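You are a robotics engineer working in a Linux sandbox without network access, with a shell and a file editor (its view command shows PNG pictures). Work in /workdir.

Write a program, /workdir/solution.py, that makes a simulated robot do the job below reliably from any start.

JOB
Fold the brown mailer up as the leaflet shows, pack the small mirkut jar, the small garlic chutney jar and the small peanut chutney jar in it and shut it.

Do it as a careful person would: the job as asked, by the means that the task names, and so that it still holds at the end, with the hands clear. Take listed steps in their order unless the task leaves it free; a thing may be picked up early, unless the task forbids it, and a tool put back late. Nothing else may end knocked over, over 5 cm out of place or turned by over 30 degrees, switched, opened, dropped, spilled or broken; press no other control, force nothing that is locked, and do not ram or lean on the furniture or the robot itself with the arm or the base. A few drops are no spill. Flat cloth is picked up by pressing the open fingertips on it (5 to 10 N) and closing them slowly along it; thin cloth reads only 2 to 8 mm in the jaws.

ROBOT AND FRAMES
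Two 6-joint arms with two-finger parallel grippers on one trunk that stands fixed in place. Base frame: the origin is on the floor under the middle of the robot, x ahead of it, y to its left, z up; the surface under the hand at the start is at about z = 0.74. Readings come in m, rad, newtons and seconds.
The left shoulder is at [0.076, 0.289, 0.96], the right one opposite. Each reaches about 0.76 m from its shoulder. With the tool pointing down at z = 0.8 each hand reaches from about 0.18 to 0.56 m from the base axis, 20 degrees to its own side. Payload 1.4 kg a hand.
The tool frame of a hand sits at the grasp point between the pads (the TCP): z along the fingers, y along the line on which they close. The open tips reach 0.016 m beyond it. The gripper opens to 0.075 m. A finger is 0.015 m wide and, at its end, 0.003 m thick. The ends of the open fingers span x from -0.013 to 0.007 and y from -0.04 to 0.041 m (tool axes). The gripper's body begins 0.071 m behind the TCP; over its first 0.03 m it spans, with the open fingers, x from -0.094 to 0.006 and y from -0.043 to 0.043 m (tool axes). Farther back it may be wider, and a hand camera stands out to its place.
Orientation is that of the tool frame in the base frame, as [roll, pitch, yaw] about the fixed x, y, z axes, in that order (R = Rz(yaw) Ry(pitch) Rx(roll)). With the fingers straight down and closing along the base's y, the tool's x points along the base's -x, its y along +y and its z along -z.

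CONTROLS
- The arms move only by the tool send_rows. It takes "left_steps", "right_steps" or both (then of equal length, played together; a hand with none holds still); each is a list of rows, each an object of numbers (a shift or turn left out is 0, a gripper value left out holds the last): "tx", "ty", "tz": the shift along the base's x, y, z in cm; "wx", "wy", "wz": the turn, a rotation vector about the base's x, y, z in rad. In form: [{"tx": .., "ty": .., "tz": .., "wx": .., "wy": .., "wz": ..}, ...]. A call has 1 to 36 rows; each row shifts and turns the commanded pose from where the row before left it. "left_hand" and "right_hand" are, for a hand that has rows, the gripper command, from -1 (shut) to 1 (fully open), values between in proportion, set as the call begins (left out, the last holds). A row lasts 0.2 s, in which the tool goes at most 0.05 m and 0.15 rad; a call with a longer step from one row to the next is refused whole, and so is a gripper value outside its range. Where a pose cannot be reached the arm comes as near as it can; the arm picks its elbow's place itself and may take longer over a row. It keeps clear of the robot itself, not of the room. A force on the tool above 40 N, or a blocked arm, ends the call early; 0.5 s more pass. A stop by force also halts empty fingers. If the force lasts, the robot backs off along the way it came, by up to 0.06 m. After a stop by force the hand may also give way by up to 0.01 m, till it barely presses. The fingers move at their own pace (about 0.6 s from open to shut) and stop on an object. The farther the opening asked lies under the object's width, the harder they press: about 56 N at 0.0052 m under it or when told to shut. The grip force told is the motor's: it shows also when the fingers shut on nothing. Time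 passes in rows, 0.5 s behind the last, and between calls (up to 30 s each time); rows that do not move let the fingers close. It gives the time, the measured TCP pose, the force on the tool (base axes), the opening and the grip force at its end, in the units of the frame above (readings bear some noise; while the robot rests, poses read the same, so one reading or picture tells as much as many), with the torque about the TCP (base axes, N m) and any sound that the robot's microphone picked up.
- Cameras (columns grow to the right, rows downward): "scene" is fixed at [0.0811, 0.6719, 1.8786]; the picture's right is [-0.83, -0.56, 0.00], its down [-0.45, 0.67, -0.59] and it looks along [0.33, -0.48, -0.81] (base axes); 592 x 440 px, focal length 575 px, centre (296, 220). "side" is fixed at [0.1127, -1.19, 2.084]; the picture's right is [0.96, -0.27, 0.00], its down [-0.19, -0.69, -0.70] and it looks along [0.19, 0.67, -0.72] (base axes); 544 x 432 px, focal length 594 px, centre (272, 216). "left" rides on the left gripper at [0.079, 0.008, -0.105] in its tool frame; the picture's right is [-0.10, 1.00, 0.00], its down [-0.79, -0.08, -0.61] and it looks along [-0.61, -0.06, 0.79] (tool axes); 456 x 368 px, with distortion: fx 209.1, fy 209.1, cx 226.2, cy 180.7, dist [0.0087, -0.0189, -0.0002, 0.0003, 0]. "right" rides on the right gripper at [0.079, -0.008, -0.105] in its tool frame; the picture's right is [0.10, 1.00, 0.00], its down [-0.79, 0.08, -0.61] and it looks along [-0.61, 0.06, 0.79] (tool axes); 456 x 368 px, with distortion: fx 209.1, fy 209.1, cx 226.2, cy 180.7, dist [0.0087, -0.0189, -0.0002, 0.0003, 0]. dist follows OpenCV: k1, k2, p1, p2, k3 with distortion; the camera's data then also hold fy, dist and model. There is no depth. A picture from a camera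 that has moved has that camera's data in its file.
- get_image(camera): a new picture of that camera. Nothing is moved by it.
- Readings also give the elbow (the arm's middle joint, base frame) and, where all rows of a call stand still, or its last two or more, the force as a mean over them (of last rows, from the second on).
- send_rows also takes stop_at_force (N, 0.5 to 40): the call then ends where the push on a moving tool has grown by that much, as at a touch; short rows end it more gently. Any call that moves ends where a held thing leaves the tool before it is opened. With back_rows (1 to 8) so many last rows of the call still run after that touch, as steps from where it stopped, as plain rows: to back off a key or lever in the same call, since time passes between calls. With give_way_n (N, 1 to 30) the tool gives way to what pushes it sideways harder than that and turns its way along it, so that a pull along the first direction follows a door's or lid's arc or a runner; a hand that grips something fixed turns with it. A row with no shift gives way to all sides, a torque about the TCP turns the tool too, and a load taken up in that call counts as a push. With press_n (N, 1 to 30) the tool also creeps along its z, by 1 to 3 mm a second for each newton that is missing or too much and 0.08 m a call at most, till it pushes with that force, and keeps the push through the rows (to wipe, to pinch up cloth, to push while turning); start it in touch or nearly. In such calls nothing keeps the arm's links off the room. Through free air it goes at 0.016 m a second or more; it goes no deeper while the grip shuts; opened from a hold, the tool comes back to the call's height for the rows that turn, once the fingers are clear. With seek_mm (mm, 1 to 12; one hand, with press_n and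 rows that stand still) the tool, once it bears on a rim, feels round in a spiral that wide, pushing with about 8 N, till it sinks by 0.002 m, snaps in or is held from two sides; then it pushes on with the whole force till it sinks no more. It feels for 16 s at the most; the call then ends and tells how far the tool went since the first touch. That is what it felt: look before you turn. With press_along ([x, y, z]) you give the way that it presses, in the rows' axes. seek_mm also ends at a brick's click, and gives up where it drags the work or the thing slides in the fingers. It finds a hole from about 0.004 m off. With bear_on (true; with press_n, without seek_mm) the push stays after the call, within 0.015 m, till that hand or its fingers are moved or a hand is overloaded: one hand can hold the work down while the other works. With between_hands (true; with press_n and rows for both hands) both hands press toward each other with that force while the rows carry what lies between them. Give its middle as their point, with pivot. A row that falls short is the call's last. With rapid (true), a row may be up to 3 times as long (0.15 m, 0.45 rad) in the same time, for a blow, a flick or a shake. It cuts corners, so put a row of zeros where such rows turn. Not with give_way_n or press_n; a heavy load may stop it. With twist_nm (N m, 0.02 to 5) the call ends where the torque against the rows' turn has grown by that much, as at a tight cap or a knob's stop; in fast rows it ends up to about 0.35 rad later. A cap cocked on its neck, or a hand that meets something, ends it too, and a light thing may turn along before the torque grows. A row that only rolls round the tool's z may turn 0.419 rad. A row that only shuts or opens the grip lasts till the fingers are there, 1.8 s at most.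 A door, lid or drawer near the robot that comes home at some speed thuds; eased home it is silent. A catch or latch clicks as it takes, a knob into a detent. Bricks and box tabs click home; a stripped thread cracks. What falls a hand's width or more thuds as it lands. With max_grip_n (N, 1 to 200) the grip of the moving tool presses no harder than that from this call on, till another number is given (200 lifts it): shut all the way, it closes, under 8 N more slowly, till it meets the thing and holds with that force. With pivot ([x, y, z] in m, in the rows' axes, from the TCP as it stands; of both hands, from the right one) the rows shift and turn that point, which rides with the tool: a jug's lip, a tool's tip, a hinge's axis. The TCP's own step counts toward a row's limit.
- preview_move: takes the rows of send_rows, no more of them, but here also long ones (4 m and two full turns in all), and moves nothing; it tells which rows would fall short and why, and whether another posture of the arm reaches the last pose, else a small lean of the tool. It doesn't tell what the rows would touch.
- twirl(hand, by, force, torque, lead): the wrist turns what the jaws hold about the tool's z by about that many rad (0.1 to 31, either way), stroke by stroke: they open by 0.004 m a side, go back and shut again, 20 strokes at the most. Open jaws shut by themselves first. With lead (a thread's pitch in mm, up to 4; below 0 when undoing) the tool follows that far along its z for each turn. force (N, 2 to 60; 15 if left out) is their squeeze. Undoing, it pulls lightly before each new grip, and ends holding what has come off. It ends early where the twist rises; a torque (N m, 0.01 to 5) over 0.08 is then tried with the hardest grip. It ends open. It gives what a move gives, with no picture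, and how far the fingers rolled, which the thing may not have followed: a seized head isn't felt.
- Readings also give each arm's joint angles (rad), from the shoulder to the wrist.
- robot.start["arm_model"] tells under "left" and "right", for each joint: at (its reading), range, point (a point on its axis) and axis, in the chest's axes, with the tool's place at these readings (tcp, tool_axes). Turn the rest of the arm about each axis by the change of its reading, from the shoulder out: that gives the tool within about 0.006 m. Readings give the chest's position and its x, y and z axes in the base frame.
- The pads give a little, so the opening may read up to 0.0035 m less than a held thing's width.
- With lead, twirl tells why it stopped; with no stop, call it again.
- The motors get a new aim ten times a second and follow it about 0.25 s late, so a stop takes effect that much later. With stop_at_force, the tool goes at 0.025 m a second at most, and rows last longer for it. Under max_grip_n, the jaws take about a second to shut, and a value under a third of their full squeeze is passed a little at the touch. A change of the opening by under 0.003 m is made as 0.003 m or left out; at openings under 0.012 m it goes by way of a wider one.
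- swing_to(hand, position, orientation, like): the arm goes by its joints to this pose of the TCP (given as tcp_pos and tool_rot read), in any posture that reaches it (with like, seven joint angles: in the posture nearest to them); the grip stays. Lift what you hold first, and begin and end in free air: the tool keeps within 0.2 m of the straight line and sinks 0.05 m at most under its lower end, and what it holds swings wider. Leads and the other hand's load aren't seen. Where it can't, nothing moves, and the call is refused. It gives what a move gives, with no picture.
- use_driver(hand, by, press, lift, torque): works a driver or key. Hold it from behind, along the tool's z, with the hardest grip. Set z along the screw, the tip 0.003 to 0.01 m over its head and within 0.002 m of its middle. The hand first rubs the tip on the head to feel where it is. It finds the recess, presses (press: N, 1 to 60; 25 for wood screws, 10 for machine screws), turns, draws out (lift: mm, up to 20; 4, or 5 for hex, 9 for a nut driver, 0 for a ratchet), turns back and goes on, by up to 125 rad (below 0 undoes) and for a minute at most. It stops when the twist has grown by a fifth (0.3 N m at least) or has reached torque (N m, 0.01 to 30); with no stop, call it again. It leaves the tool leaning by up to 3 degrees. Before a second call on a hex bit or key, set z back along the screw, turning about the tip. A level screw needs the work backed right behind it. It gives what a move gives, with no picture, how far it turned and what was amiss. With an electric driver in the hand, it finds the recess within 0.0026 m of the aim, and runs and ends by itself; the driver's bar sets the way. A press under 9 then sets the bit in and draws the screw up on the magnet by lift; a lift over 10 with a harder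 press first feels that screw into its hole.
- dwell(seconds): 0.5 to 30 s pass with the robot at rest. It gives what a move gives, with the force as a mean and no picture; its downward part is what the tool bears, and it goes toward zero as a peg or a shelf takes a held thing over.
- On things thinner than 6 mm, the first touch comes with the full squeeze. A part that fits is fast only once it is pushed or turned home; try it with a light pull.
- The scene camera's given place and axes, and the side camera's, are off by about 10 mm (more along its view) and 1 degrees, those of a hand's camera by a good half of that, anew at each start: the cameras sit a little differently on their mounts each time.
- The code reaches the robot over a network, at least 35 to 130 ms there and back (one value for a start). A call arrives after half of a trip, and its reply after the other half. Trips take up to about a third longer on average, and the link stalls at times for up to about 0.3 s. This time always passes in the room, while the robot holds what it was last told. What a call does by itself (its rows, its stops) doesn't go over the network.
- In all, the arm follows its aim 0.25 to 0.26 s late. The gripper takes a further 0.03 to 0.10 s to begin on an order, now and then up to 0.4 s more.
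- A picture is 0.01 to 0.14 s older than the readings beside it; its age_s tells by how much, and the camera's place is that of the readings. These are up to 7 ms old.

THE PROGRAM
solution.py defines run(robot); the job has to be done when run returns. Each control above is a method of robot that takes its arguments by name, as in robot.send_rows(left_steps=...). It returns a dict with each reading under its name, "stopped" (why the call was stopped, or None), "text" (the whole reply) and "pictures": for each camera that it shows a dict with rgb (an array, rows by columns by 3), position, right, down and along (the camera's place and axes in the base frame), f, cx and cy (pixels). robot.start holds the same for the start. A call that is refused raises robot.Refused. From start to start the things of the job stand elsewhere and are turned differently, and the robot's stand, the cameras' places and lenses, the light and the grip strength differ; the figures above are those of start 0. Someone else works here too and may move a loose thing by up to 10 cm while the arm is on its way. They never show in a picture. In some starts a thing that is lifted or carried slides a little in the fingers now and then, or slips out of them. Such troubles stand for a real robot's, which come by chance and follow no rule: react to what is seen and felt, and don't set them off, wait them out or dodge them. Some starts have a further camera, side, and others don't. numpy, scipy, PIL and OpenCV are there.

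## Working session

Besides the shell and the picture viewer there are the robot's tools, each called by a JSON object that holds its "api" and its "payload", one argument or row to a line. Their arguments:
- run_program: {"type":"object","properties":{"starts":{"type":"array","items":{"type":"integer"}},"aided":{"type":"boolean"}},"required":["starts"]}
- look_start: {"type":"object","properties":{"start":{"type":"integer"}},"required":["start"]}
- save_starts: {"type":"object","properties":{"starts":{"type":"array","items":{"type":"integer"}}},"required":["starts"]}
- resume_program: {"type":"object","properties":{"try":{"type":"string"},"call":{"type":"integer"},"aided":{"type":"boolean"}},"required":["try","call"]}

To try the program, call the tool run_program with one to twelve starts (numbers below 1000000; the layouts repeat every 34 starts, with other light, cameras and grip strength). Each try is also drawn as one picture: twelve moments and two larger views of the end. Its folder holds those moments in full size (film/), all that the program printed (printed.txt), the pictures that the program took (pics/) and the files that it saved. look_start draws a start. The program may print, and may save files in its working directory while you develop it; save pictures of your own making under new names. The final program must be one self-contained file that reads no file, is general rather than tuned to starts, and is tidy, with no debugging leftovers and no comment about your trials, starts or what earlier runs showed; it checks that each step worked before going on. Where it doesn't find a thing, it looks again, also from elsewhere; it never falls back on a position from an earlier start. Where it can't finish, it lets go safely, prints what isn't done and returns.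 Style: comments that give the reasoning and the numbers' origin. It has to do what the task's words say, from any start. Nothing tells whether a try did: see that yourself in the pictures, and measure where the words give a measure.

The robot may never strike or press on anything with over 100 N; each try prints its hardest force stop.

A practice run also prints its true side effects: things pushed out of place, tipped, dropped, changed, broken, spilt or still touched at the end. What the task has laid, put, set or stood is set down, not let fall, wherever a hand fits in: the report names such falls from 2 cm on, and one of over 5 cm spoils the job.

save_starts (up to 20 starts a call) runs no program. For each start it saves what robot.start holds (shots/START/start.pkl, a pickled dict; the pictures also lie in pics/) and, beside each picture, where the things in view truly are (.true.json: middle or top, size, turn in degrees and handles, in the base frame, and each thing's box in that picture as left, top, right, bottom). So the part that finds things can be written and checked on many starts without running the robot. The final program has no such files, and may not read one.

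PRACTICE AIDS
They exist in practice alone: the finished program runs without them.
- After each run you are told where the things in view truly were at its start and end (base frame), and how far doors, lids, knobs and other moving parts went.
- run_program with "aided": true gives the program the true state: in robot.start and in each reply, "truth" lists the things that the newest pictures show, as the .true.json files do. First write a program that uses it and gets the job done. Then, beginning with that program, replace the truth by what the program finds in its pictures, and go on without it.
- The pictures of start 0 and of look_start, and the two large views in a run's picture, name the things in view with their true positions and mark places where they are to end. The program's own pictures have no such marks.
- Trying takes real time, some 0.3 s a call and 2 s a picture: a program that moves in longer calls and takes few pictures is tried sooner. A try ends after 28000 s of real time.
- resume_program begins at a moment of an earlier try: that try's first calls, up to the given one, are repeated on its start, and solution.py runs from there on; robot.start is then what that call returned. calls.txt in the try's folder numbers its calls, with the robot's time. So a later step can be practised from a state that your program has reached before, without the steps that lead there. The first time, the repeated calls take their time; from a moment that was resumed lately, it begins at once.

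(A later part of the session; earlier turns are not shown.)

```bash
cd /workdir; cat src/f_fold.py
```

```text
# ---------------------------------------------------------------- folding

def cs(degrees):
    return np.cos(np.radians(degrees)), np.sin(np.radians(degrees))


def raised(T, height):
    return pose(p=mm(0, 0, height)) @ T


class Job:
    """The steps of the job. Places are given in mm in the mailer's frame."""

    def __init__(self, rig, box):
        self.rig, self.box, self.angles = rig, box, {}

    def at(self, point, heading=0, lean=0, spin=0, side=0, at=(0, 0, 16)):
        return self.box @ hand(mm(*point), heading, lean, spin, mm(*at), side)

    def push(self, arm, T, force, at=(0, 0, 16)):
        return arm.pushing(T, self.box[:3, :3] @ np.array(force, float), mm(*at))

    def hold_inside(self, arm, y=58):
        s = sign(arm)
        return self.at((10, s * y, 3), 0, 13, -s * 90, -s * 15)

    def hold_flap(self, arm):
        s = sign(arm)
        return self.at((0, s * 160, 3), side=-s * 28)

    def raise_front(self, seconds=12):
        rig, left, right = self.rig, self.rig.left, self.rig.right
        pad = (0, 27, 16)
        hold = self.at((105, 5, 3), 0, 10, 0, -30)

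        def edge(x, z, lean=5):
            return self.at((x, -45, z), 0, lean, 90, 22, pad)

        def arc(angle, along, across, lean=5, radius=180):
            c, s = cs(angle)
            return self.push(right, edge(56.5 - radius * c, radius * s + 2, lean),
                             (along * c + across * s, 1, across * c - along * s), pad)

        def gripped(bottom, front, at=(0, 0, 16)):
            point = (56.5 - 113 * cs(bottom)[0] - 32 * cs(front)[0], -45, 113 * cs(bottom)[1] + 32 * cs(front)[1])
            return self.at(point, 0, 90 - front, 90, 22, at)

        rig.swing({left: raised(hold, 50), right: edge(-135, 50)}, gaps={left: 0, right: 0.054})
        rig.move({left: raised(hold, 8), right: edge(-133, 10)}, speed=0.1)
        rig.move({left: hold, right: edge(-133, 2)}, speed=0.03)
        rig.move({left: self.push(left, hold, (-7, -5, -28)), right: arc(0, 0, -5)}, speed=0.06, hold=1)
        rig.move({right: [arc(*a) for a in ((0, 14, -6), (0, 14, -1), (5, 14, 1), (14, 14, 2.5), (25, 14, 3))]},
                 speed=0.06, hold=10)
        rig.move({right: [edge(-135, 80), edge(-138, 12, 18)]}, speed=0.12)
        rig.move({right: [edge(-138, 2, 18), arc(0, 0, -4, 18), arc(0, 8, -4, 18), arc(0, 8, -1, 18)]}, speed=0.05)
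        rig.move({right: [arc(*a) for a in ((10, 8, 2, 20), (20, 7, 3, 25, 178), (30, 5, 3, 30, 175),
                                            (40, 2, 2, 35, 165), (50, 0, 1, 35, 150), (55, 0, 1, 35, 145))]}, speed=0.08)
        self.note('lifted')
        rig.move({right: gripped(55, 55, (0, 12, 16))}, gaps={right: 0.024}, speed=0.05)
        rig.move({right: gripped(55, 55)}, gaps={right: 0}, max_grip_n=25, speed=0.02, hold=4)
        rig.move({right: [gripped(45, 75), gripped(35, 90), gripped(30, 100)]}, speed=0.08)
        inside = self.at((25, 15, 3), 0, 5, 0, -25)
        rig.move({left: [hold, raised(hold, 60)]})
        rig.move({right: [gripped(15, 100), gripped(0, 100)], left: [raised(hold, 70), raised(inside, 60)]}, speed=0.1)
        rig.move({left: raised(inside, 10)}, speed=0.1)
        rig.move({left: [inside, self.push(left, inside, (-2, -4, -18))]}, speed=0.04, hold=1)
        pad = (0, 15, 16)
        self.locate()

        def outside(angle, force, lean, radius=55, clear=1.5):
            c, s = cs(angle)
            T = self.at((-56.5 - radius * c - clear * s, -50, 1.5 + radius * s - clear * c), 0, lean, 90, 28, pad)
            return self.push(right, T, (0.8 * force * s, 0, force * c), pad)
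        rig.move({right: outside(95, 0, 0, 42)}, speed=0.05, gaps={right: 0.03})
        rig.move({right: [outside(105, 2, 0), outside(125, 4, 5), outside(150, 13, 10)]}, speed=0.1)
        rig.dwell(seconds)
        self.note('front held', right)
        rig.move({right: [outside(125, 0, 5), outside(100, 0, 0), outside(80, 0, 0, 52, 5), outside(80, 0, 0, 100, 5)]},
                 speed=0.12)
        self.note('front')

    def hook(self, angle, heading, lean, y=83):
        c, s = cs(angle)
        return self.at((56.5 + 214 * c + 7 * s, y, 214 * s - 7 * c), heading, lean, 90, at=(0, 0, -14))

    def raise_back(self, seconds=12):
        rig, left, right, hook = self.rig, self.rig.left, self.rig.right, self.hook

        def roof(angle, radius, lean, spin, force=0):
            c, s = cs(angle)
            T = self.at((56.5 + radius * c + 1.5 * s, 52, 1.5 + radius * s - 1.5 * c), -85, lean, spin, at=(6, 0, 16))
            return self.push(left, T, (-0.8 * force * s, 0, force * c))
        hold = self.hold_flap(right)
        rig.move({right: [raised(hold, 90), raised(hold, 10)]}, gaps={right: 0})
        rig.move({right: [hold, self.push(right, hold, (0, 4, -18))],
                  left: [left.aim, self.at((25, 15, 3), 0, 5, 0, -25)]}, speed=0.04)
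        rig.move({left: self.at((15, 60, 120), 0, 5, 0, -25)})
        rig.swing({left: raised(hook(13, -55, 68, 160), 90)})
        rig.move({left: [hook(13, -55, 68, 160), hook(13, -55, 68)]}, speed=0.1)
        rig.move({left: [hook(*a) for a in ((25, -60, 75), (45, -68, 80), (60, -72, 80), (75, -75, 80), (90, -78, 80),
                                            (105, -80, 80), (118, -85, 72))]})
        self.note('hooked', left)
        down = [roof(126, 195, 50, 70), roof(130, 150, 38, 50, 2), roof(134, 110, 30, 45, 3), roof(138, 85, 25, 45, 4)]
        rig.move({left: down}, speed=0.12)
        self.note('slid', left)
        rig.move({left: roof(148, 84, 25, 45, 11)}, speed=0.08)
        rig.dwell(seconds)
        self.note('back held', left)
        rig.move({left: down[::-1] + [hook(118, -85, 72), hook(100, -80, 80), hook(80, -75, 80), hook(80, -75, 80, 170)]})
        rig.move({right: [hold, raised(hold, 80)], left: self.at((-10, 190, 200), -50, 50, 50)})
        self.note('back')

    def fold_back_ear(self, worker, holder):
        rig, s = self.rig, sign(worker)
        name = worker.side + ' back ear'

        def ear(angle, heading, lean, spin, clear, force=0, out=38, up=20):
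            panel = self.box @ fold({'back': 84, name: angle})[name]
            T = hand(apply(panel, mm(56.5 + up, s * (95 + out), -clear)), yaw_of(self.box) - s * heading, lean, -s * spin)
            return worker.pushing(T, force * panel[:3, 2])
        hold = self.hold_inside(holder)
        begin = min(0, self.angles.get(name, 0))
        beside = ear(begin, 80, 48, -88, 18, out=68, up=35)
        rig.swing({holder: raised(hold, 100), worker: pose(p=self.box[:3, :3] @ mm(-30, s * 30, 70)) @ beside},
                  gaps={holder: 0, worker: 0})
        rig.move({holder: raised(hold, 10), worker: beside}, speed=0.12)
        rig.move({holder: [hold, self.push(holder, hold, (0, s * 2, -20))],
                  worker: [beside, ear(begin, 80, 47, -82, 22, out=33, up=24)]}, speed=0.05)
        self.note('ready')
        rig.move({worker: [ear(*a, up=24) for a in ((20, 80, 47, -82, 8, 2, 34), (45, 76, 49, -84, 7, 2, 37),
                                                    (65, 60, 50, -85, 6, 2, 37))]}, speed=0.1, hold=3)
        self.note('hooked')
        rig.move({worker: [ear(45, 70, 49, -84, 10, out=42), self.at((15, s * 175, 30), -s * 70, 48, s * 84),
                           self.at((5, s * 175, 30), -s * 72, 44, -s * 10), ear(30, 75, 44, 12, 20, out=44)]})
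        self.note('again')
        rig.move({worker: [ear(*a) for a in ((45, 68, 44, 18, 5, 2), (85, 58, 44, 28, 4, 2), (115, 59, 44, 26, 4, 2),
                                             (142, 60, 44, 25, 3, 2))]}, speed=0.1, hold=25)
        self.note('ear held')
        rig.move({worker: [ear(100, 58, 44, 28, 10), ear(70, 58, 44, 28, 25), self.at((10, s * 170, 110), -s * 58, 35, -s * 20)]})
        rig.move({holder: [hold, raised(hold, 90)]})

    def fold_front_ear(self, worker, holder):
        rig, s = self.rig, sign(worker)
        name = worker.side + ' front ear'

        def ear(angle, twist=0, front=self.angles['front']):
            grasp = pose(np.column_stack([-s * Y, np.cross(X, -s * Y), X]) @ turn(Z, s * twist), mm(-106.5, s * 126, 1.5))
            return self.box @ fold({'front': front, name: angle})[name] @ grasp
        hold, begin = self.hold_flap(holder), self.angles.get(name, 0)
        first = ear(begin + 5, 25 - begin)
        rig.move({holder: [raised(hold, 90), raised(hold, 10)]})
        rig.swing({worker: raised(first, 60)}, gaps={worker: 0.045})
        rig.move({holder: [hold, self.push(holder, hold, (0, s * 4, -16))],
                  worker: [raised(first, 40), first]}, speed=0.05)
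        rig.move({worker: ear(30)}, gaps={worker: 0}, max_grip_n=15, speed=0.03, hold=3)
        rig.move({worker: [ear(a) for a in range(40, 146, 15)]}, speed=0.1, hold=25)
        rig.move({worker: [ear(a) for a in (130, 115, 100)] + [ear(84, 0, 95), ear(82, 0, 88)]}, speed=0.1)
        rig.grip({worker: 0.025})
        rig.move({worker: raised(ear(82, 0, 88), 60)}, speed=0.12)
        self.note('front ear')
        if worker is rig.left:
            self.nudge_back()
        rig.move({holder: [hold, raised(hold, 90)]}, speed=0.12)

    def nudge_back(self):
        rig, left, hook = self.rig, self.rig.left, self.hook
        aside = self.at((-10, 190, 200), -50, 50, 50)
        rig.move({left: [aside, hook(65, -72, 80, 170), hook(65, -72, 80), hook(85, -76, 80), hook(102, -80, 80),
                         hook(80, -75, 80), hook(80, -75, 80, 170), aside]}, gaps={left: 0})
        self.note('nudged')

    def lift_side(self, worker, holder):
        rig, s, gap = self.rig, sign(worker), 52
        hold = self.at((8, -s * 47, 3), 0, 13, s * 90, s * 24)
        pad = (0, s * gap / 2, 16)

        def outer(y, z, side, lean):
            return self.at((0, s * y, z), 0, lean, 0, -s * side, pad)

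        def arc(angle, along, across, side=10, lean=3, radius=139):
            c, sine = cs(angle)
            return self.push(worker, outer(98.2 + radius * c, radius * sine + 2, side, lean),
                             (0, -s * (along * c + across * sine), across * c - along * sine), pad)
        rig.swing({holder: raised(hold, 100), worker: outer(247, 70, 10, 3)}, gaps={holder: 0, worker: gap / 1000})
        rig.move({holder: raised(hold, 10), worker: outer(247, 10, 10, 3)}, speed=0.12)
        rig.move({holder: [hold, self.push(holder, hold, (0, s * 5, -24))], worker: [outer(246, 2, 10, 3), arc(0, 0, -4)]},
                 speed=0.04)
        rig.move({worker: [arc(0, 10, -5), arc(0, 10, -1), arc(5, 10, 1), arc(14, 10, 1.5, 14)]}, speed=0.06)
        self.note('a14')
        rig.move({worker: [arc(*a) for a in ((25, 8, 1.5, 20, 6), (37, 5, 1.5, 25, 10, 136), (50, 2, 1.5, 30, 15, 128),
                                             (70, 0, 1.5, 28, 22, 122), (90, 0, 2, 25, 24, 120))] + [outer(76, 114, 28, 24)]},
                 speed=0.1, hold=3)
        self.note('swept', worker)
        rig.move({worker: [outer(110, 125, 25, 24), outer(150, 155, 15, 24), outer(255, 150, 5, 24), outer(255, 98, 5, 24)]})
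        self.note('free')

    def roll_side(self, worker, holder):
        rig, s, clicks = self.rig, sign(worker), self.rig.clicks

        def inner(y, z, gap=52, inward=0, down=0, side=0, lean=42, x=30):
            pad = (0, -s * gap / 2, 16)
            return self.push(worker, self.at((x, s * y, z), 0, lean, 0, -s * side, pad), (0, -s * inward, -down), pad)
        rig.move({worker: [inner(200, 100, lean=30, x=5), inner(120, 108, 52, 1, 0, 8, 36, 20), inner(75, 108, 52, 3, 1, 8),
                           inner(54, 90, 52, 3, 3, 5), inner(52, 72, 52, 2, 4), inner(53, 50, 52, 1, 3),
                           inner(55, 38, 52, 1, 2)]}, speed=0.1, hold=1)
        self.note('down', worker)
        rig.move({worker: [inner(67, 38, 34, 1, 1), inner(72, 38, 34, 0, 0)]}, speed=0.05, gaps={worker: 0.034}, max_grip_n=50)
        self.note('34', worker)
        rig.grip({worker: 0.011}, hold=6)
        self.note('closed', worker)

        def press(force, y=95):
            return self.push(worker, self.at((32, s * y, 19), 0, 44), (0, 0, -force), (0, 0, -64))
        rig.move({worker: [self.at((32, s * 95, 34), 0, 44), press(8)]}, speed=0.05)
        self.note('palm', worker)
        for force, squeeze in ((20, 14), (26, 18), (32, 25)):
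            if rig.clicks >= clicks + 2:
                break
            rig.grip({worker: 0}, max_grip_n=squeeze, hold=6)
            self.note('squeezed', worker)
            rig.move({worker: press(force)}, speed=0.08, hold=1)
            self.note(f'press {force}', worker)
            rig.grip({worker: 0.014}, hold=4)
            self.note('loose', worker)
        rig.move({worker: press(0)}, speed=0.1, gaps={worker: 0.03})
        hold = self.at((8, -s * 47, 3), 0, 13, s * 90, s * 24)
        rig.move({worker: [self.at((5, s * 95, 60), 0, 40), self.at((-20, s * 110, 120), 0, 25)], holder: [hold, raised(hold, 100)]})

    def pack_jar(self, name, y):
        rig, arm = self.rig, self.rig.right
        foot = self.find_jar(name)
        heading = np.degrees(np.arctan2(*(foot - arm.pivots[0])[1::-1]))
        lean = 27 if y > 0 else 22
        grasp = hand(foot + mm(0, 0, 18), heading, lean)

        def slot(y, z):
            foot = mm(2, y, 3 + z)
            return self.box @ about(foot, turn(Y, -6)) @ hand(foot + mm(0, 0, 18), 90, lean)
        rig.swing({arm: raised(grasp, 90)}, gaps={arm: MAX_GAP})
        rig.move({arm: [raised(grasp, 30), grasp]}, speed=0.08, hold=2)
        self.note('at jar', arm)
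        rig.grip({arm: 0}, max_grip_n=35, hold=6)
        rig.carrying = True
        rig.move({arm: raised(grasp, 85)}, speed=0.1, hold=3)
        self.note('lifted', arm)
        rig.move({arm: [self.box @ pose(p=mm(-15, -110, 0)) @ inverse(self.box) @ slot(-50, 95), slot(y - 6, 95)]}, speed=0.15)
        rig.move({arm: [slot(y - 6, 50), slot(y - 6, 6), slot(y, 5), slot(y, -1)]}, speed=0.06, hold=2)
        self.note('down', arm)
        rig.carrying = False
        rig.grip({arm: 0.056}, hold=3)
        rig.move({arm: [slot(y, 35), slot(y - 10, 90), self.box @ pose(p=mm(-15, -110, 0)) @ inverse(self.box) @ slot(-50, 95)]}, speed=0.1)

    def hold_side(self, arm):
        return self.at((-22, sign(arm) * 95, 52), 0, 50)

    def grip_side(self, arm):
        rig, hold = self.rig, self.hold_side(arm)
        rig.move({arm: [raised(hold, 50), hold]}, gaps={arm: 0.03}, speed=0.08)
        rig.grip({arm: 0}, max_grip_n=35, hold=5)

    def leave_side(self, arm):
        rig, hold = self.rig, self.hold_side(arm)
        rig.grip({arm: 0.03})
        rig.move({arm: [raised(hold, 30), self.at((-50, sign(arm) * 105, 110), 0, 42), self.at((-50, sign(arm) * 190, 140), 0, 42)]})

    def fold_wing(self, worker, holder):
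        rig, s, gap = self.rig, sign(worker), 70

        def wing(angle, heading, clear, out=40):
            c, sine = cs(angle)
            return self.at((57.7 - out * sine + clear * c, s * (87.7 + out * c + clear * sine), 122), -s * heading, 66,
                           at=(0, -s * gap / 2, 16))
        rig.swing({holder: raised(self.hold_side(holder), 50), worker: wing(0, 55, 0, 105)}, gaps={worker: gap / 1000})
        self.grip_side(holder)
        rig.move({worker: [wing(0, 55, 30, 85), wing(0, 55, 30, 35)]}, speed=0.1)
        rig.move({worker: [wing(20, 55, 8), wing(45, 55, 3), wing(90, 68, 0), wing(120, 75, 0), wing(145, 78, 0)]}, speed=0.08, hold=2)
        self.note('pushed', worker)
        rig.move({worker: self.at((53, s * 55, 122), -s * 78, 66)}, gaps={worker: 0}, max_grip_n=12, speed=0.04)
        for _ in range(10):
            if worker.gap < 0.009:
                break
            rig.grip({worker: 0}, hold=1)
        self.note('squeezed', worker)
        rig.move({worker: [wing(130, 78, 0), wing(100, 70, 6)]}, gaps={worker: gap / 1000}, speed=0.06)
        rig.move({worker: [wing(70, 60, 10), wing(30, 55, 0, 100), self.at((-20, s * 200, 150), -s * 30, 50)]})
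        self.note('wing')

    def shut(self):
        rig, left, right = self.rig, self.rig.left, self.rig.right

        def tuck(lid, angle, lean, gap, force=0, drag=0, out=38):
            panel, pad = self.box @ fold({'back': 90, 'lid': lid, 'tuck': angle})['tuck'], mm(0, -gap / 2, 16)
            T = hand(apply(panel, mm(234 + out, 0, 0)), yaw_of(self.box), lean, 90, pad, 48)
            return right.pushing(T, force * (panel[:3, 2] + drag * panel[:3, 0]), pad)

        def lid(angle, lean, force=0, clear=0, side=-50):
            panel = self.box @ fold({'back': 90, 'lid': angle})['lid']
            T = hand(apply(panel, mm(208, 5, -3 - clear)), yaw_of(self.box), lean, -90, side=side)
            return left.pushing(T, force * panel[:3, 2])
        first = tuck(0, 0, 0, 3)
        aside = self.at((85, 120, 170), -25, 35, -30)
        rig.swing({right: raised(first, 60), left: self.at((-20, 200, 150), -30, 50)}, gaps={right: 0.04, left: 0})
        rig.move({right: raised(first, 35), left: [self.at((70, 170, 170), -25, 40, -10), aside]})
        rig.settle(right, left)
        rig.move({right: first}, speed=0.08)
        rig.grip({right: 0}, max_grip_n=45, hold=6)
        self.note('tuck gripped', right)
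        rig.move({right: [self.push(right, tuck(0, a, a, 3), (0, 0, -4)) for a in (5, 30, 60, 85)]}, speed=0.08, hold=3)
        self.note('twisted', right)
        rig.move({right: tuck(0, 85, 83, 50, 6)}, gaps={right: 0.05}, speed=0.06, hold=1)
        self.note('opened', right)
        rig.move({right: [tuck(0, a, p, 50, 6, k) for a, p, k in ((105, 78, 0.25), (118, 60, 0.5), (118, 25, 0.5))]}, speed=0.08)
        self.note('over', right)
        rig.move({right: tuck(0, 118, 25, 10, 6, 0.5), left: lid(0, 0, 0, 30)}, gaps={right: 0.01}, speed=0.07)
        self.note('closed', right)
        for l, a, p, q in ((8, 120, 25, 0), (22, 122, 30, 0), (36, 122, 38, 5), (50, 122, 45, 12), (63, 120, 48, 15)):
            rig.move({right: tuck(l, a, p, 10, 6, 0.25), left: lid(l, q, 3)}, speed=0.06, hold=1)
            self.note(f'lid {l}', left, right)
        rig.move({right: tuck(63, 110, 48, 10), left: lid(70, 15, 4)}, speed=0.05)
        rig.move({right: pose(p=self.box[:3, :3] @ mm(-40, -70, 40)) @ tuck(63, 110, 48, 10), left: lid(75, 15, 4)}, speed=0.08)
        self.note('left', left)
        for force in (6, 12, 18):
            rig.move({left: lid(90, 8, force, side=-20)}, speed=0.05, hold=2)
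            self.note(f'pressed {force}', left)
        rig.move({left: [lid(90, 8, side=-20), lid(90, 8, 0, 70, -20)]}, speed=0.08, hold=5)
        self.note('released')

    def note(self, tag):
        pass
```

```bash
cd /workdir; cat src/a_base.py src/b_mailer.py src/c_view.py
```

```text
"""Fold a flat roll-end mailer, pack three jars in it and shut it.

Lengths are in metres unless a name or comment says mm; angles that describe the
mailer or the lean of a hand are in degrees. Poses are 4 x 4 matrices.
"""
import re

import cv2
import numpy as np
from scipy.optimize import least_squares
from scipy.spatial.transform import Rotation

X, Y, Z = np.eye(3)
TABLE = 0.74      # height of the work surface
ROW = 0.2         # seconds that a row of send_rows lasts
MAX_GAP = 0.075   # the gripper's full opening
TIP = 0.016       # the fingertips reach this far beyond the TCP


class Unfinished(Exception):
    """A step could not be done; the text says which."""


# ---------------------------------------------------------------- geometry

def unit(v):
    v = np.asarray(v, float)
    return v / np.linalg.norm(v, axis=-1, keepdims=True)


def exp(w):
    """Rotation matrix of a rotation vector."""
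    return cv2.Rodrigues(np.asarray(w, float))[0]


def log(R):
    """Rotation vector of a rotation matrix."""
    return Rotation.from_matrix(R[:3, :3]).as_rotvec()


def turn(axis, degrees):
    return exp(np.asarray(axis, float) * np.radians(degrees))


def pose(R=np.eye(3), p=(0, 0, 0)):
    T = np.eye(4)
    T[:3, :3], T[:3, 3] = R, p
    return T


def inverse(T):
    return pose(T[:3, :3].T, -T[:3, :3].T @ T[:3, 3])


def apply(T, points):
    return np.asarray(points, float) @ T[:3, :3].T + T[:3, 3]


def about(point, R):
    """The motion that turns by R about a point."""
    return pose(R, point - R @ point)


def nudged(T, x):
    """T shifted by x[:3] and turned in place by x[3:]."""
    return pose(exp(x[3:6]) @ T[:3, :3], T[:3, 3] + x[:3])


def offset(A, B):
    """The six numbers by which B has to be nudged to become A."""
    return np.r_[A[:3, 3] - B[:3, 3], log(A[:3, :3] @ B[:3, :3].T)]


def on_table(x, y, yaw):
    return pose(turn(Z, yaw), (x, y, TABLE))


def yaw_of(T):
    return np.degrees(np.arctan2(T[1, 0], T[0, 0]))


def mm(*v):
    return np.array(v, float) / 1000


def ramp(v, low, high):
    return np.clip((v - low) / (high - low), 0, 1)


def jacobian(f, x, r):
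    return np.column_stack([(f(x + 1e-5 * e) - r) / 1e-5 for e in np.eye(len(x))])


# ---------------------------------------------------------------- the mailer
# The mailer's frame has its origin under the middle of the bottom panel, x toward the
# lid, y to the left. All figures are the die-cut's dimensions in mm, as it lies flat.

CARD = 0.003  # thickness


class Panel:
    def __init__(self, parent, crease, outward, outline):
        self.parent = parent
        self.crease = mm(*crease, 1.5)       # creases run in the card's middle plane
        self.outward = np.asarray(outward, float)
        self.axis = np.cross(outward, Z)     # a positive angle folds the panel up
        self.outline = np.array([mm(x, y, 1.5) for x, y in outline])


def cut_panels():
    def whole(half):
        return half + [(x, -y) for x, y in half[::-1]]

    panels = {
        'bottom': Panel(None, (0, 0), X, whole([(-56.5, 98.2), (56.5, 98.2)])),
        'front': Panel('bottom', (-56.5, 0), -X,
                       whole([(-113, 4), (-116, 8), (-123.5, 11.5), (-123.5, 95), (-56.5, 95)])),
        'back': Panel('bottom', (56.5, 0), X, whole([(56.5, 95), (123.5, 95)])),
        'lid': Panel('back', (123.5, 0), X, whole([(123.5, 87.7), (234, 87.7)])),
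        'tuck': Panel('lid', (234, 0), X, whole([(234, 83), (276, 83), (285, 80), (292.5, 73.5), (296, 63)])),
    }
    ear = [(60.5, 95), (60.5, 144), (64, 147.5), (106, 147.5), (119.8, 123), (121.7, 95)]
    wing = [(127, 87.7), (131, 104), (140, 119), (155, 133), (174, 145.5), (208, 145.5), (228, 87.7)]
    for side, s in (('left', 1), ('right', -1)):
        for name, parent, crease, outline in (
                ('front ear', 'front', 95, [(-x, y) for x, y in ear]),
                ('back ear', 'back', 95, ear),
                ('outer', 'bottom', 98.2, [(-58, 98.2), (-58, 165.5), (58, 165.5), (58, 98.2)]),
                ('rim', side + ' outer', 165.3, [(-54, 165.3), (-54, 172), (54, 172), (54, 165.3)]),
                ('inner', side + ' rim', 172, [(-54, 172), (-51, 237), (51, 237), (54, 172)]),
                ('wing', 'lid', 87.7, wing)):
            panels[f'{side} {name}'] = Panel(parent, (0, s * crease), s * Y, [(x, s * y) for x, y in outline])
    return panels


PANELS = cut_panels()


def fold(angles):
    """For each panel, the motion from its flat place to its folded one."""
    frames = {'bottom': np.eye(4)}
    for name, panel in PANELS.items():
        if panel.parent:
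            frames[name] = frames[panel.parent] @ about(panel.crease, turn(panel.axis, angles.get(name, 0)))
    return frames


def cut_edges(step=5):
    """Points along the flat blank's outer edge, their outward normals and their panels."""
    polygons = {name: (p.outline[:, :2] * 1000).astype('f') for name, p in PANELS.items()}
    points, normals, owners = [], [], []
    for name, polygon in polygons.items():
        sense = np.sign(cv2.contourArea(polygon, True))
        for a, b in zip(polygon, np.roll(polygon, -1, 0)):
            normal = sense * unit([b[1] - a[1], a[0] - b[0]])
            n = max(1, int(np.linalg.norm(b - a) / step))
            for t in (np.arange(n) + 0.5) / n:
                p = a + t * (b - a)
                # Slits narrower than 6 mm show no clean table colour.
                if all(cv2.pointPolygonTest(other, tuple(map(float, p + normal * d)), False) < 0
                       for other in polygons.values() for d in (1, 6)):
                    points.append(mm(*p, 1.5))
                    normals.append([*normal, 0])
                    owners.append(name)
    return np.array(points), np.array(normals), np.array(owners)


EDGE_POINTS, EDGE_NORMALS, EDGE_OWNERS = cut_edges()


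# ---------------------------------------------------------------- pictures

def sample(image, uv):
    """Bilinear samples of an image; NaN outside it."""
    grid = uv.reshape(-1, uv.shape[-2], 2).astype('f')
    values = cv2.remap(image, grid[..., 0], grid[..., 1], cv2.INTER_LINEAR,
                       borderMode=cv2.BORDER_CONSTANT, borderValue=(np.nan,) * 3)
    return values.reshape(uv.shape[:-1] + image.shape[2:])


def given_pose(picture):
    axes = np.column_stack([picture['right'], picture['down'], picture['along']])
    return pose(Rotation.from_matrix(axes).as_matrix(), picture['position'])


def peak(response, positions, width):
    """Strength and sub-sample position of each row's highest peak."""
    top = response.max(1)
    near = np.abs(np.arange(response.shape[1]) - response.argmax(1)[:, None]) < width
    weight = np.maximum(response - 0.5 * top[:, None], 0) * near
    return top, (weight * positions).sum(1) / (weight.sum(1) + 1e-9)


class View:
    """A picture with the best known pose of its camera."""

    def __init__(self, picture, T):
        self.picture, self.T = picture, T
        self.rgb = cv2.GaussianBlur(picture['rgb'].astype('f'), (0, 0), 0.7)
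        red, green, _ = cv2.split(self.rgb)
        # Red less green over brightness hardly depends on the light: about +0.1 on the
        # card, -0.1 on the table and 0 on the robot, the tray and the walls.
        self.warmth = (red - green) / (self.rgb.sum(-1) + 15)

    def project(self, points, T=None):
        cam = self.picture
        v = apply(inverse(self.T if T is None else T), points)
        depth = np.maximum(v[..., 2], 1e-4)
        a, b = v[..., 0] / depth, v[..., 1] / depth
        if 'dist' in cam:
            k1, k2, p1, p2, k3 = cam['dist']
            r = np.minimum(a * a + b * b, 2.5)  # the lens model holds inside the picture only
            g = 1 + r * (k1 + r * (k2 + r * k3))
            a, b = a * g + 2 * p1 * a * b + p2 * (r + 2 * a * a), b * g + p1 * (r + 2 * b * b) + 2 * p2 * a * b
        uv = np.stack([cam['cx'] + cam['f'] * a, cam['cy'] + cam.get('fy', cam['f']) * b], -1)
        return np.clip(uv, -5000, 5000)

    def rays(self, uv):
        cam = self.picture
        K = np.array([[cam['f'], 0, cam['cx']], [0, cam.get('fy', cam['f']), cam['cy']], [0, 0, 1]], float)
        flat = cv2.undistortPoints(np.array(uv, float).reshape(-1, 1, 2), K,
                                   np.array(cam.get('dist', [0] * 5), float))[:, 0]
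        return unit(np.c_[flat, np.ones(len(flat))]) @ self.T[:3, :3].T

    def on_level(self, uv, z):
        """Where the rays through these pixels meet the level z."""
        rays = self.rays(uv)
        return self.T[:3, 3] + rays * ((z - self.T[2, 3]) / rays[:, 2])[:, None]

    def across(self, points, tangents, outward, T=None):
        """Pixels of edge points, and unit pixel normals that point to the outward side."""
        uv = self.project(points, T)
        t = self.project(points + 1e-4 * tangents, T) - uv
        n = np.c_[t[:, 1], -t[:, 0]] / (np.linalg.norm(t, axis=1)[:, None] + 1e-12)
        return uv, n * np.sign(((self.project(points + 1e-4 * outward, T) - uv) * n).sum(1))[:, None]


def search_blank(view, yaws=range(-180, 180, 4)):
    """Pose of the flat blank in one picture and the share of it that matched.

    The picture is drawn as a map of the table, and the die-cut is slid over that map:
    it should cover card, with table all round it.
    """
    cell, half = 0.005, 66  # 0.33 m either way holds the blank and its margin
    xs, ys = np.arange(-0.1, 1.1, cell), np.arange(-0.6, 0.85, cell)
    ground = np.stack(np.broadcast_arrays(xs[None], ys[:, None], TABLE), -1)
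    warmth = np.nan_to_num(sample(view.warmth, view.project(ground)))
    card = (ramp(warmth, 0.03, 0.06) * ramp(warmth, 0.20, 0.16)).astype('f')  # redder is wood
    table = ramp(warmth, -0.015, -0.045).astype('f')
    best = (-np.inf, None)
    for yaw in yaws:
        inside = np.zeros((2 * half + 1,) * 2, 'f')
        for panel in PANELS.values():
            corners = (panel.outline @ turn(Z, yaw).T)[:, :2] / cell + half
            cv2.fillPoly(inside, [np.round(corners * 16).astype('i')], 1, shift=4)
        margin = cv2.dilate(inside, np.ones((9, 9))) - inside
        score = (cv2.filter2D(card, -1, inside - 1.5 * margin, borderType=cv2.BORDER_CONSTANT)
                 + cv2.filter2D(table, -1, margin - 1.5 * inside, borderType=cv2.BORDER_CONSTANT))
        score /= inside.sum() + margin.sum()
        j, i = np.unravel_index(score.argmax(), score.shape)
        if score[j, i] > best[0]:
            best = (score[j, i], on_table(xs[i], ys[j], yaw))
    return best[1], best[0]


def sight_blank(view, box, T, reaches=(12, 8, 5, 3, 3)):
    """Camera pose from the flat blank's outline, beginning at T.

    Returns the pose and the square root of its information matrix, or None if too
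    little of the outline fits. reaches: how many pixels each round searches.
    """
    points, normals = apply(box, EDGE_POINTS), EDGE_NORMALS @ box[:3, :3].T
    # A near edge ends at the card's underside, a far edge at its upper side.
    points[:, 2] -= CARD / 2 * np.sign(((T[:3, 3] - points) * normals).sum(1))
    first, slack = T, np.diag(1 / np.r_[[0.02] * 3, [0.06] * 3] ** 2)
    for reach in reaches:
        uv, n = view.across(points, np.cross(Z, normals), normals, T)
        s = np.arange(-reach - 3, reach + 3.1, 0.5)
        v = sample(view.warmth, uv[:, None] + s[:, None] * n[:, None])
        step = np.where((v[:, :-12] > 0.04) & (v[:, 12:] < -0.02), v[:, 4:-8] - v[:, 8:-4], 0)
        strength, shift = peak(np.nan_to_num(step), s[6:-6], 5)
        ok = strength > 0.025
        if ok.sum() < 70:
            return None
        found = uv + shift[:, None] * n
        for _ in range(4):
            def misses(x):
                return ((view.project(points[ok], nudged(T, x)) - found[ok]) * n[ok]).sum(1)
            r = misses(np.zeros(6))
            J, w = jacobian(misses, np.zeros(6), r), 1 / (1 + (5 * r / reach) ** 2)
            information = J.T @ (J * w[:, None]) + slack
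            T = nudged(T, -np.linalg.solve(information, J.T @ (w * r) + slack @ offset(T, first)))
    if np.mean(np.abs(r) < 1) < 0.75:
        return None
    # Edges are good to about 0.6 px; the joints' play adds some 0.3 mm and 2 mrad.
    spread = 0.36 * np.linalg.inv(information) + np.diag(np.r_[[3e-4] * 3, [2e-3] * 3] ** 2)
    return T, np.linalg.cholesky(np.linalg.inv(spread)).T


def finger_outline():
    """Points, tangents and outward directions of the open fingers' outline (tool frame),
    as the hand's camera sees it: up the pad's slanted edge, over the tip, down the back."""
    corners = np.array([mm(-38.1, 0, -30), mm(-5.9, 0, 16), mm(7.3, 0, 16),
                        mm(7.3, 2.7, 16), mm(7.3, 7.4, -11), mm(7.3, 16.9, -34)]) + MAX_GAP / 2 * Y
    rows = []
    for s in (1, -1):
        c = corners * [1, s, 1]
        for a, b, n, out in zip(c, c[1:], (12, 3, 2, 8, 12), (-s * Y, -s * Y, Z, s * Y, s * Y)):
            rows += [(a + t * (b - a), unit(b - a), out) for t in np.linspace(0, 1, n + 2)[1:-1]]
    return [np.array(column) for column in zip(*rows)]


def sight_fingers(pictures, mount):
    """The camera's pose on the tool, from the dark open fingers in its own pictures.

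    The mean of several pictures blurs all but the fingers. mount is the given pose,
    which is good to about 5 mm and half a degree.
    """
    view = View(pictures[0], mount)
    points, tangents, outward = finger_outline()
    mean = np.mean([p['rgb'] for p in pictures], 0).astype('f')
    light = np.log(cv2.GaussianBlur(mean, (0, 0), 0.6).max(-1) + 10)
    soft = cv2.GaussianBlur(light, (0, 0), 1.0)
    shifts = np.stack(np.meshgrid(*[np.arange(-27, 28, 1.5)] * 2), -1).reshape(-1, 1, 2)
    best = (-np.inf, None)
    for closer in np.arange(-0.015, 0.016, 0.003):
        uv, n = view.across(points, tangents, outward, mount @ pose(p=closer * Z))
        contrast = sample(soft, shifts + uv + 2.5 * n) - sample(soft, shifts + uv - 2.5 * n)
        score = np.nansum(np.clip(contrast, -0.3, 0.4), 1)
        if score.max() > best[0]:
            sideways = -shifts[score.argmax(), 0] * (0.125 - closer) / view.picture['f']  # fingers at 0.125 m
            best = (score.max(), np.r_[mount[:3, :3] @ np.r_[sideways, closer], 0, 0, 0])
    x = best[1]
    for reach in (5, 3, 2):
        uv, n = view.across(points, tangents, outward, nudged(mount, x))
        s = np.arange(-reach - 1, reach + 1.1, 0.25)
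        v = np.exp(sample(light, uv[:, None] + s[:, None] * n[:, None]))
        strength, shift = peak(np.nan_to_num((v[:, 8:] - v[:, :-8]) / v.mean(1)[:, None]), s[4:-4], 6)
        found, ok = uv + shift[:, None] * n, strength > 0.15
        x = least_squares(lambda x: np.r_[((view.project(points, nudged(mount, x)) - found) * n).sum(1) * ok / 0.4,
                                          x / np.r_[[0.005] * 3, [0.008] * 3]],
                          x, loss='soft_l1', x_scale=1e-3).x
    return nudged(mount, x)
```

```bash
cd /workdir; cat src/d_arm.py src/e_setup.py
```

```text
# ---------------------------------------------------------------- arms

class Arm:
    """One arm's kinematics, with the errors of its readings.

    The readings come from the motors. The true tool pose follows from them by an offset
    in each joint and a small shift of the arm's foot; both are fitted to pictures.
    """
    JOINTS = [0, 1, 3, 4, 5, 6]  # the third of the seven readings is a fixed link
    STIFFNESS = np.array([75, 75, 80, 10, 10.5, 5])  # N m per radian that a joint trails its command

    def __init__(self, side, start):
        model, chest = start['arm_model'][side], np.array(start['chest position'])
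        self.side = side
        self.rest = np.array(model['at'])[self.JOINTS]
        self.limits = np.array(model['range'])[self.JOINTS]
        self.limits[2, 0] = 0.35  # the elbow is straight at 0.24 rad: stay on this side of that
        self.pivots = np.array(model['point'])[self.JOINTS] + chest
        self.axes = unit(np.array(model['axis'])[self.JOINTS])
        self.rest_tool = pose(Rotation.from_matrix(np.array(model['tool_axes']).T).as_matrix(),
                              model['tcp'] + chest)
        self.errors = np.zeros(12)
        self.sightings = []
        self.read(start)
        self.mount = inverse(self.reading) @ given_pose(start['pictures'][side])
        self.resync()

    def read(self, reply):
        def get(name):
            return np.array(reply[f'{self.side}_{name}'])
        self.reading = pose(Rotation.from_euler('xyz', get('tool_rot')).as_matrix(), get('tcp_pos'))
        self.q = get('joint angles')[self.JOINTS]
        self.gap = float(get('finger_gap'))
        self.force = get('ft_force')

    def resync(self):
        """Take the arm's place as its command, as the robot does after a stop."""
        self.command, self.command_q = self.reading, self.q
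        self.trim = np.zeros(6)

    def chain(self, q):
        """Tool pose, and each joint's pivot and axis, at these joint angles."""
        T, pivots, axes = np.eye(4), [], []
        for pivot, axis, angle in zip(self.pivots, self.axes, q - self.rest):
            pivots.append(T[:3, :3] @ pivot + T[:3, 3])
            axes.append(T[:3, :3] @ axis)
            T = T @ about(pivot, exp(axis * angle))
        return T @ self.rest_tool, np.array(pivots), np.array(axes)

    def solve(self, T, q):
        """Joint angles near q for the tool pose T, and by how much they miss it (m)."""
        best, damping = None, 2e-5
        for _ in range(40):
            now, pivots, axes = self.chain(q)
            miss = offset(T, now) * [1, 1, 1, 0.2, 0.2, 0.2]  # a radian counts as 0.2 m
            if best is None or np.linalg.norm(miss) < np.linalg.norm(best[1]):
                best = (q, miss, np.vstack([np.cross(axes, now[:3, 3] - pivots).T, 0.2 * axes.T]))
                damping = max(2e-5, damping / 3)
            else:
                damping *= 8
            q, miss, J = best
            if np.linalg.norm(miss) < 2e-5 or damping > 1:
                break
            # A joint that would run on into its limit takes no part in the step.
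            pull = J.T @ miss
            J = J * ~((q <= self.limits[:, 0]) & (pull < 0) | (q >= self.limits[:, 1]) & (pull > 0))
            step = J.T @ np.linalg.solve(J @ J.T + damping * np.eye(6), miss)
            q = np.clip(q + step * min(1, 0.4 / (np.abs(step).max() + 1e-9)), *self.limits.T)
        return best[0], np.linalg.norm(best[1])

    def foot(self, errors):
        return pose(p=errors[6:9]) @ about(self.pivots[0], exp(errors[9:]))

    def true(self, reading, q, errors=None):
        errors = self.errors if errors is None else errors
        return self.foot(errors) @ self.chain(q + errors[:6])[0] @ inverse(self.chain(q)[0]) @ reading

    @property
    def tool(self):
        """Where the tool truly is."""
        return self.true(self.reading, self.q)

    @property
    def aim(self):
        """Where the tool is meant to be."""
        return nudged(self.true(self.command, self.command_q), -self.trim)

    def command_for(self, T, q):
        """The command that truly gives T, its joint angles, and the miss if out of reach."""
        flexed = inverse(self.foot(self.errors)) @ T
        limits = self.limits
        self.limits = limits + self.errors[:6, None] + [0.02, -0.02]
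        q, miss = self.solve(flexed, q + self.errors[:6])
        self.limits = limits
        q = q - self.errors[:6]
        return self.chain(q)[0], q, miss

    def posture(self, T):
        """Joint angles for T with the elbow up, from no matter where, and the miss."""
        reach = T[:3, 3] - 0.2 * T[:3, 2] - self.pivots[0]
        tries = []
        for roll in (0, 1.5, -1.5):
            q = np.array([-np.arctan2(reach[1], reach[0]) * -self.axes[0, 2], 0.8, 1.5, 0.5, np.pi / 2, roll])
            tries.append(self.command_for(T, q)[1:])
            if tries[-1][1] < 1e-4:
                break
        return min(tries, key=lambda t: t[1])

    def pushing(self, T, force, at=(0, 0, TIP)):
        """The pose to aim for so that the tool, held up at T, pushes with this force at its point `at`."""
        q, _ = self.posture(T)
        _, pivots, axes = self.chain(q + self.errors[:6])
        torques = np.cross(axes, apply(T, at) - pivots) @ np.asarray(force, float)
        ahead = q + torques / self.STIFFNESS
        return self.true(self.chain(ahead)[0], ahead) @ inverse(self.true(self.chain(q)[0], q)) @ T

    def calibrate(self):
        """Fit the errors to the camera poses sighted so far."""
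        # Expected sizes: 2 degrees a joint; 20 mm and 1 degree at the foot.
        expected = np.r_[[0.035] * 6, [0.02] * 3, 0.015, 0.015, 0.03]

        def misses(errors):
            return np.concatenate([weight @ offset(seen, self.true(reading, q, errors) @ self.mount)
                                   for reading, q, seen, weight in self.sightings] + [errors / expected])
        self.errors = least_squares(misses, self.errors, loss='soft_l1', f_scale=2, x_scale=1e-2, xtol=1e-4).x


def hand(point, heading=0, lean=0, spin=0, at=(0, 0, TIP), side=0):
    """A tool pose that has the tool point `at` on `point`.

    The fingers point down, swung by `side` to the left of `heading` and by `lean` toward it. With spin 0 the camera
    trails and the fingers close across the heading; spin turns the tool about its own
    axis, anticlockwise as seen from above.
    """
    R = turn(Z, heading) @ turn(Y, -lean) @ turn(X, side) @ turn(Z, spin) @ np.diag([-1.0, 1.0, -1.0])
    return pose(R, np.asarray(point, float) - R @ np.asarray(at, float))


def blend(A, B, t):
    return nudged(A, t * offset(B, A))


class Rig:
    """The robot, moved and seen in true coordinates."""
    carrying = False
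    clicks = 0

    def __init__(self, robot):
        self.robot = robot
        self.arms = {side: Arm(side, robot.start) for side in ('left', 'right')}
        self.left, self.right = self.arms.values()
        self.fixed = {name: given_pose(picture) for name, picture in robot.start['pictures'].items()
                      if name not in self.arms}
        self.reply = robot.start

    def look(self, camera):
        picture = self.robot.get_image(camera=camera)['pictures'][camera]
        if camera in self.fixed:
            return View(picture, self.fixed[camera])
        arm = self.arms[camera]
        return View(picture, arm.tool @ arm.mount)

    def take(self, reply):
        self.reply = reply
        self.clicks += reply.get('heard', '').count('click')
        for arm in self.arms.values():
            arm.read(reply)

    def move(self, paths, speed=0.15, hold=0, gaps=None, **options):
        """Lead each arm of `paths` through its poses, in step; False if it was stopped."""
        paths = {arm: [path] if isinstance(path, np.ndarray) else list(path) for arm, path in paths.items()}
        tracks = {arm: [arm.aim] for arm in paths}
        for k in range(max(map(len, paths.values()))):
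            legs = {arm: (tracks[arm][-1], path[k] if k < len(path) else tracks[arm][-1])
                    for arm, path in paths.items()}
            spans = np.array([offset(b, a) for a, b in legs.values()])
            # A row may turn 0.15 rad; slow moves also turn more slowly.
            n = max(np.linalg.norm(spans[:, :3], axis=1).max() / (speed * ROW),
                    np.linalg.norm(spans[:, 3:], axis=1).max() / min(0.135, 0.05 + speed))
            n = max(1, int(np.ceil(n - 0.01)))
            for arm, (a, b) in legs.items():
                tracks[arm] += [blend(a, b, (i + 1) / n) for i in range(n)]
        plans = {arm: [(arm.command, arm.command_q)] for arm in paths}
        for poses in zip(*[track[1:] for track in tracks.values()]):
            _, goals, misses = zip(*[arm.command_for(nudged(T, arm.trim), plans[arm][-1][1])
                                     for arm, T in zip(paths, poses)])
            if max(misses) > 0.02:
                raise Unfinished('a place is out of reach')
            # Near the edge of its reach an arm swings more than the path asks: add rows there.
            spans = np.array([offset(arm.chain(q)[0], plans[arm][-1][0]) for arm, q in zip(paths, goals)])
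            n = int(np.ceil(max(np.linalg.norm(spans[:, :3], axis=1).max() / 0.049,
                                np.linalg.norm(spans[:, 3:], axis=1).max() / 0.148, 1)))
            for arm, q in zip(paths, goals):
                begin, end = plans[arm][-1][0], arm.chain(q)[0]
                plans[arm] += [(blend(begin, end, (i + 1) / n), q) for i in range(n)]
        for plan in plans.values():
            plan += plan[-1:] * hold
        return self.play(plans, gaps or {}, options)

    def swing(self, goals, speed=0.25, hold=0, gaps=None):
        """Take each arm to its pose by turning its joints evenly; for free air only."""
        paths = {}
        for arm, T in goals.items():
            q, miss = arm.posture(T)
            if miss > 0.02:
                raise Unfinished('a place is out of reach')
            paths[arm], arm.trim = (arm.command_q, q), np.zeros(6)
        n = 0
        while True:  # as many rows as it takes to keep each within the limits of a row
            n += 1
            plans = {arm: [(arm.chain(q)[0], q) for q in np.linspace(*ends, n + 1)] for arm, ends in paths.items()}
            for arm, plan in plans.items():
                plan[0] = (arm.command, arm.command_q)
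            spans = np.array([offset(b[0], a[0]) for plan in plans.values() for a, b in zip(plan, plan[1:])])
            excess = max(np.linalg.norm(spans[:, :3], axis=1).max() / min(0.049, speed * ROW),
                         np.linalg.norm(spans[:, 3:], axis=1).max() / 0.148)
            if excess <= 1:
                break
            n = max(n, int(n * excess) - 1) if n < 3 else n
        for plan in plans.values():
            plan += plan[-1:] * hold
        return self.play(plans, gaps or {}, {})

    def play(self, plans, gaps, options):
        """Send the rows between the planned commands, 36 a call; False if they were cut short."""
        while len(next(iter(plans.values()))) > 1:
            call = dict(options)
            for arm, plan in plans.items():
                steps = [offset(b[0], a[0]) * [100, 100, 100, 1, 1, 1] for a, b in zip(plan[:36], plan[1:])]
                call[arm.side + '_steps'] = [dict(zip(('tx', 'ty', 'tz', 'wx', 'wy', 'wz'), np.round(s, 6).tolist()))
                                             for s in steps]
                if arm in gaps:
                    call[arm.side + '_hand'] = float(np.clip(2 * gaps[arm] / MAX_GAP - 1, -1, 1))
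            self.take(self.robot.send_rows(**call))
            stopped, done = self.reply['stopped'] or '', len(steps)
            slipped = 'left the tool' in stopped
            if slipped and not self.carrying:
                # Card that turns between the fingers counts as lost, which also takes the push off
                # the other hand. Lead both back to the plan.
                done = min(done, int(re.search(r'row (\d+)', stopped).group(1)))
                for arm in self.arms.values():
                    rest = plans.get(arm, [(arm.command, arm.command_q)] * len(next(iter(plans.values()))))[done:]
                    arm.resync()
                    call[arm] = [(blend(arm.command, rest[0][0], t), rest[0][1]) for t in np.arange(5) / 5] + rest
                plans = {arm: call[arm] for arm in self.arms.values()}
            elif stopped or any('out of reach' in key for key in self.reply):
                for arm in self.arms.values():
                    arm.resync()
                if 'stop_at_force' in options or self.carrying:
                    return False
                raise Unfinished('a hand was stopped: ' + (stopped or 'out of reach'))
            else:
                plans = {arm: plan[done:] for arm, plan in plans.items()}
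                for arm, plan in plans.items():
                    arm.command, arm.command_q = plan[0]
        return True

    def grip(self, gaps, hold=3, **options):
        """Set the openings of these arms and wait for the fingers."""
        return self.move({arm: [] for arm in gaps}, hold=hold, gaps=gaps, **options)

    def settle(self, *arms):
        """Make up for the lag of these arms, now and in the moves that follow; in free air only."""
        self.move({arm: [] for arm in arms}, hold=1)
        aims = {arm: arm.aim for arm in arms}
        for arm in arms:
            arm.trim = arm.trim + offset(aims[arm], arm.tool)
        self.move(aims, speed=0.06, hold=1)

    def dwell(self, seconds):
        self.take(self.robot.dwell(seconds=seconds))


# ---------------------------------------------------------------- finding the blank

def sign(arm):
    return 1 if arm.side == 'left' else -1


def parked(arm):
    """A high pose beside the work, clear of the other arm and of the cameras' view."""
    return hand((0.30, sign(arm) * 0.42, 0.97), heading=sign(arm) * 10)


def find_blank(rig):
    """The flat blank's pose by the fixed cameras, or None."""
    found = [search_blank(rig.look(camera)) for camera in rig.fixed]
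    box, share = max(found, key=lambda f: f[1])
    return box if share > 0.35 else None


def viewpoints(arm, box):
    """Poses from which the hand's camera sees most of the blank, with every joint in
    a different place each time, so that their errors can be told apart."""
    s, shoulder = sign(arm), arm.pivots[0]
    middle = apply(box, mm(30, 0, 0))
    bearing = np.degrees(np.arctan2(*(middle - shoulder)[1::-1]))
    far = np.clip(np.linalg.norm((middle - shoulder)[:2]), 0.30, 0.47)
    for swing, radius, height, heading, lean, spin in (
            (0, far - 0.06, 0.17, 0, 0, 0), (22, far + 0.0, 0.10, -70, 15, 0), (12, far + 0.03, 0.07, -30, 35, 70),
            (-3, far + 0.05, 0.10, 0, 25, -60), (-14, far - 0.03, 0.12, 30, 15, 20), (5, far - 0.12, 0.09, -10, 10, 0)):
        angle = np.radians(bearing + s * swing)
        point = np.r_[shoulder[:2] + radius * np.array([np.cos(angle), np.sin(angle)]), TABLE + height]
        yield hand(point, bearing + s * heading, lean, s * spin)


def calibrate_arm(rig, arm, box):
    """Sight the blank from several postures; the number of sightings that worked."""
    pictures = []
    for T in viewpoints(arm, box):
        if arm.command_for(T, arm.command_q)[2] > 0.03:
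            continue
        rig.move({arm: T}, speed=0.22, hold=2, gaps={arm: MAX_GAP})
        view = rig.look(arm.side)
        pictures.append(view.picture)
        begin = view.T
        if len(arm.sightings) < 2:  # still up to some 40 px off: match the whole shape first
            seen, _ = search_blank(view, yaw_of(box) + np.arange(-10, 11, 2))
            begin = box @ inverse(seen) @ view.T
        sighting = sight_blank(view, box, begin)
        if sighting:
            arm.sightings.append((arm.reading, arm.q, *sighting))
            arm.calibrate()
    arm.mount = sight_fingers(pictures, arm.mount)
    arm.calibrate()
    return len(arm.sightings)


def calibrate(rig):
    """Bring both arms and the fixed cameras into one frame, that of the flat blank."""
    rig.move({arm: parked(arm) for arm in rig.arms.values()}, speed=0.22, hold=1)
    box = find_blank(rig)
    for camera in rig.fixed:
        view = rig.look(camera)
        seen, _ = search_blank(view, yaw_of(box) + np.arange(-6, 7, 1.5))
        sighting = sight_blank(view, box, box @ inverse(seen) @ view.T)
        if sighting:
            rig.fixed[camera] = sighting[0]
    for arm in rig.arms.values():
        calibrate_arm(rig, arm, box)
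        rig.move({arm: parked(arm)}, speed=0.22)
    return box
```

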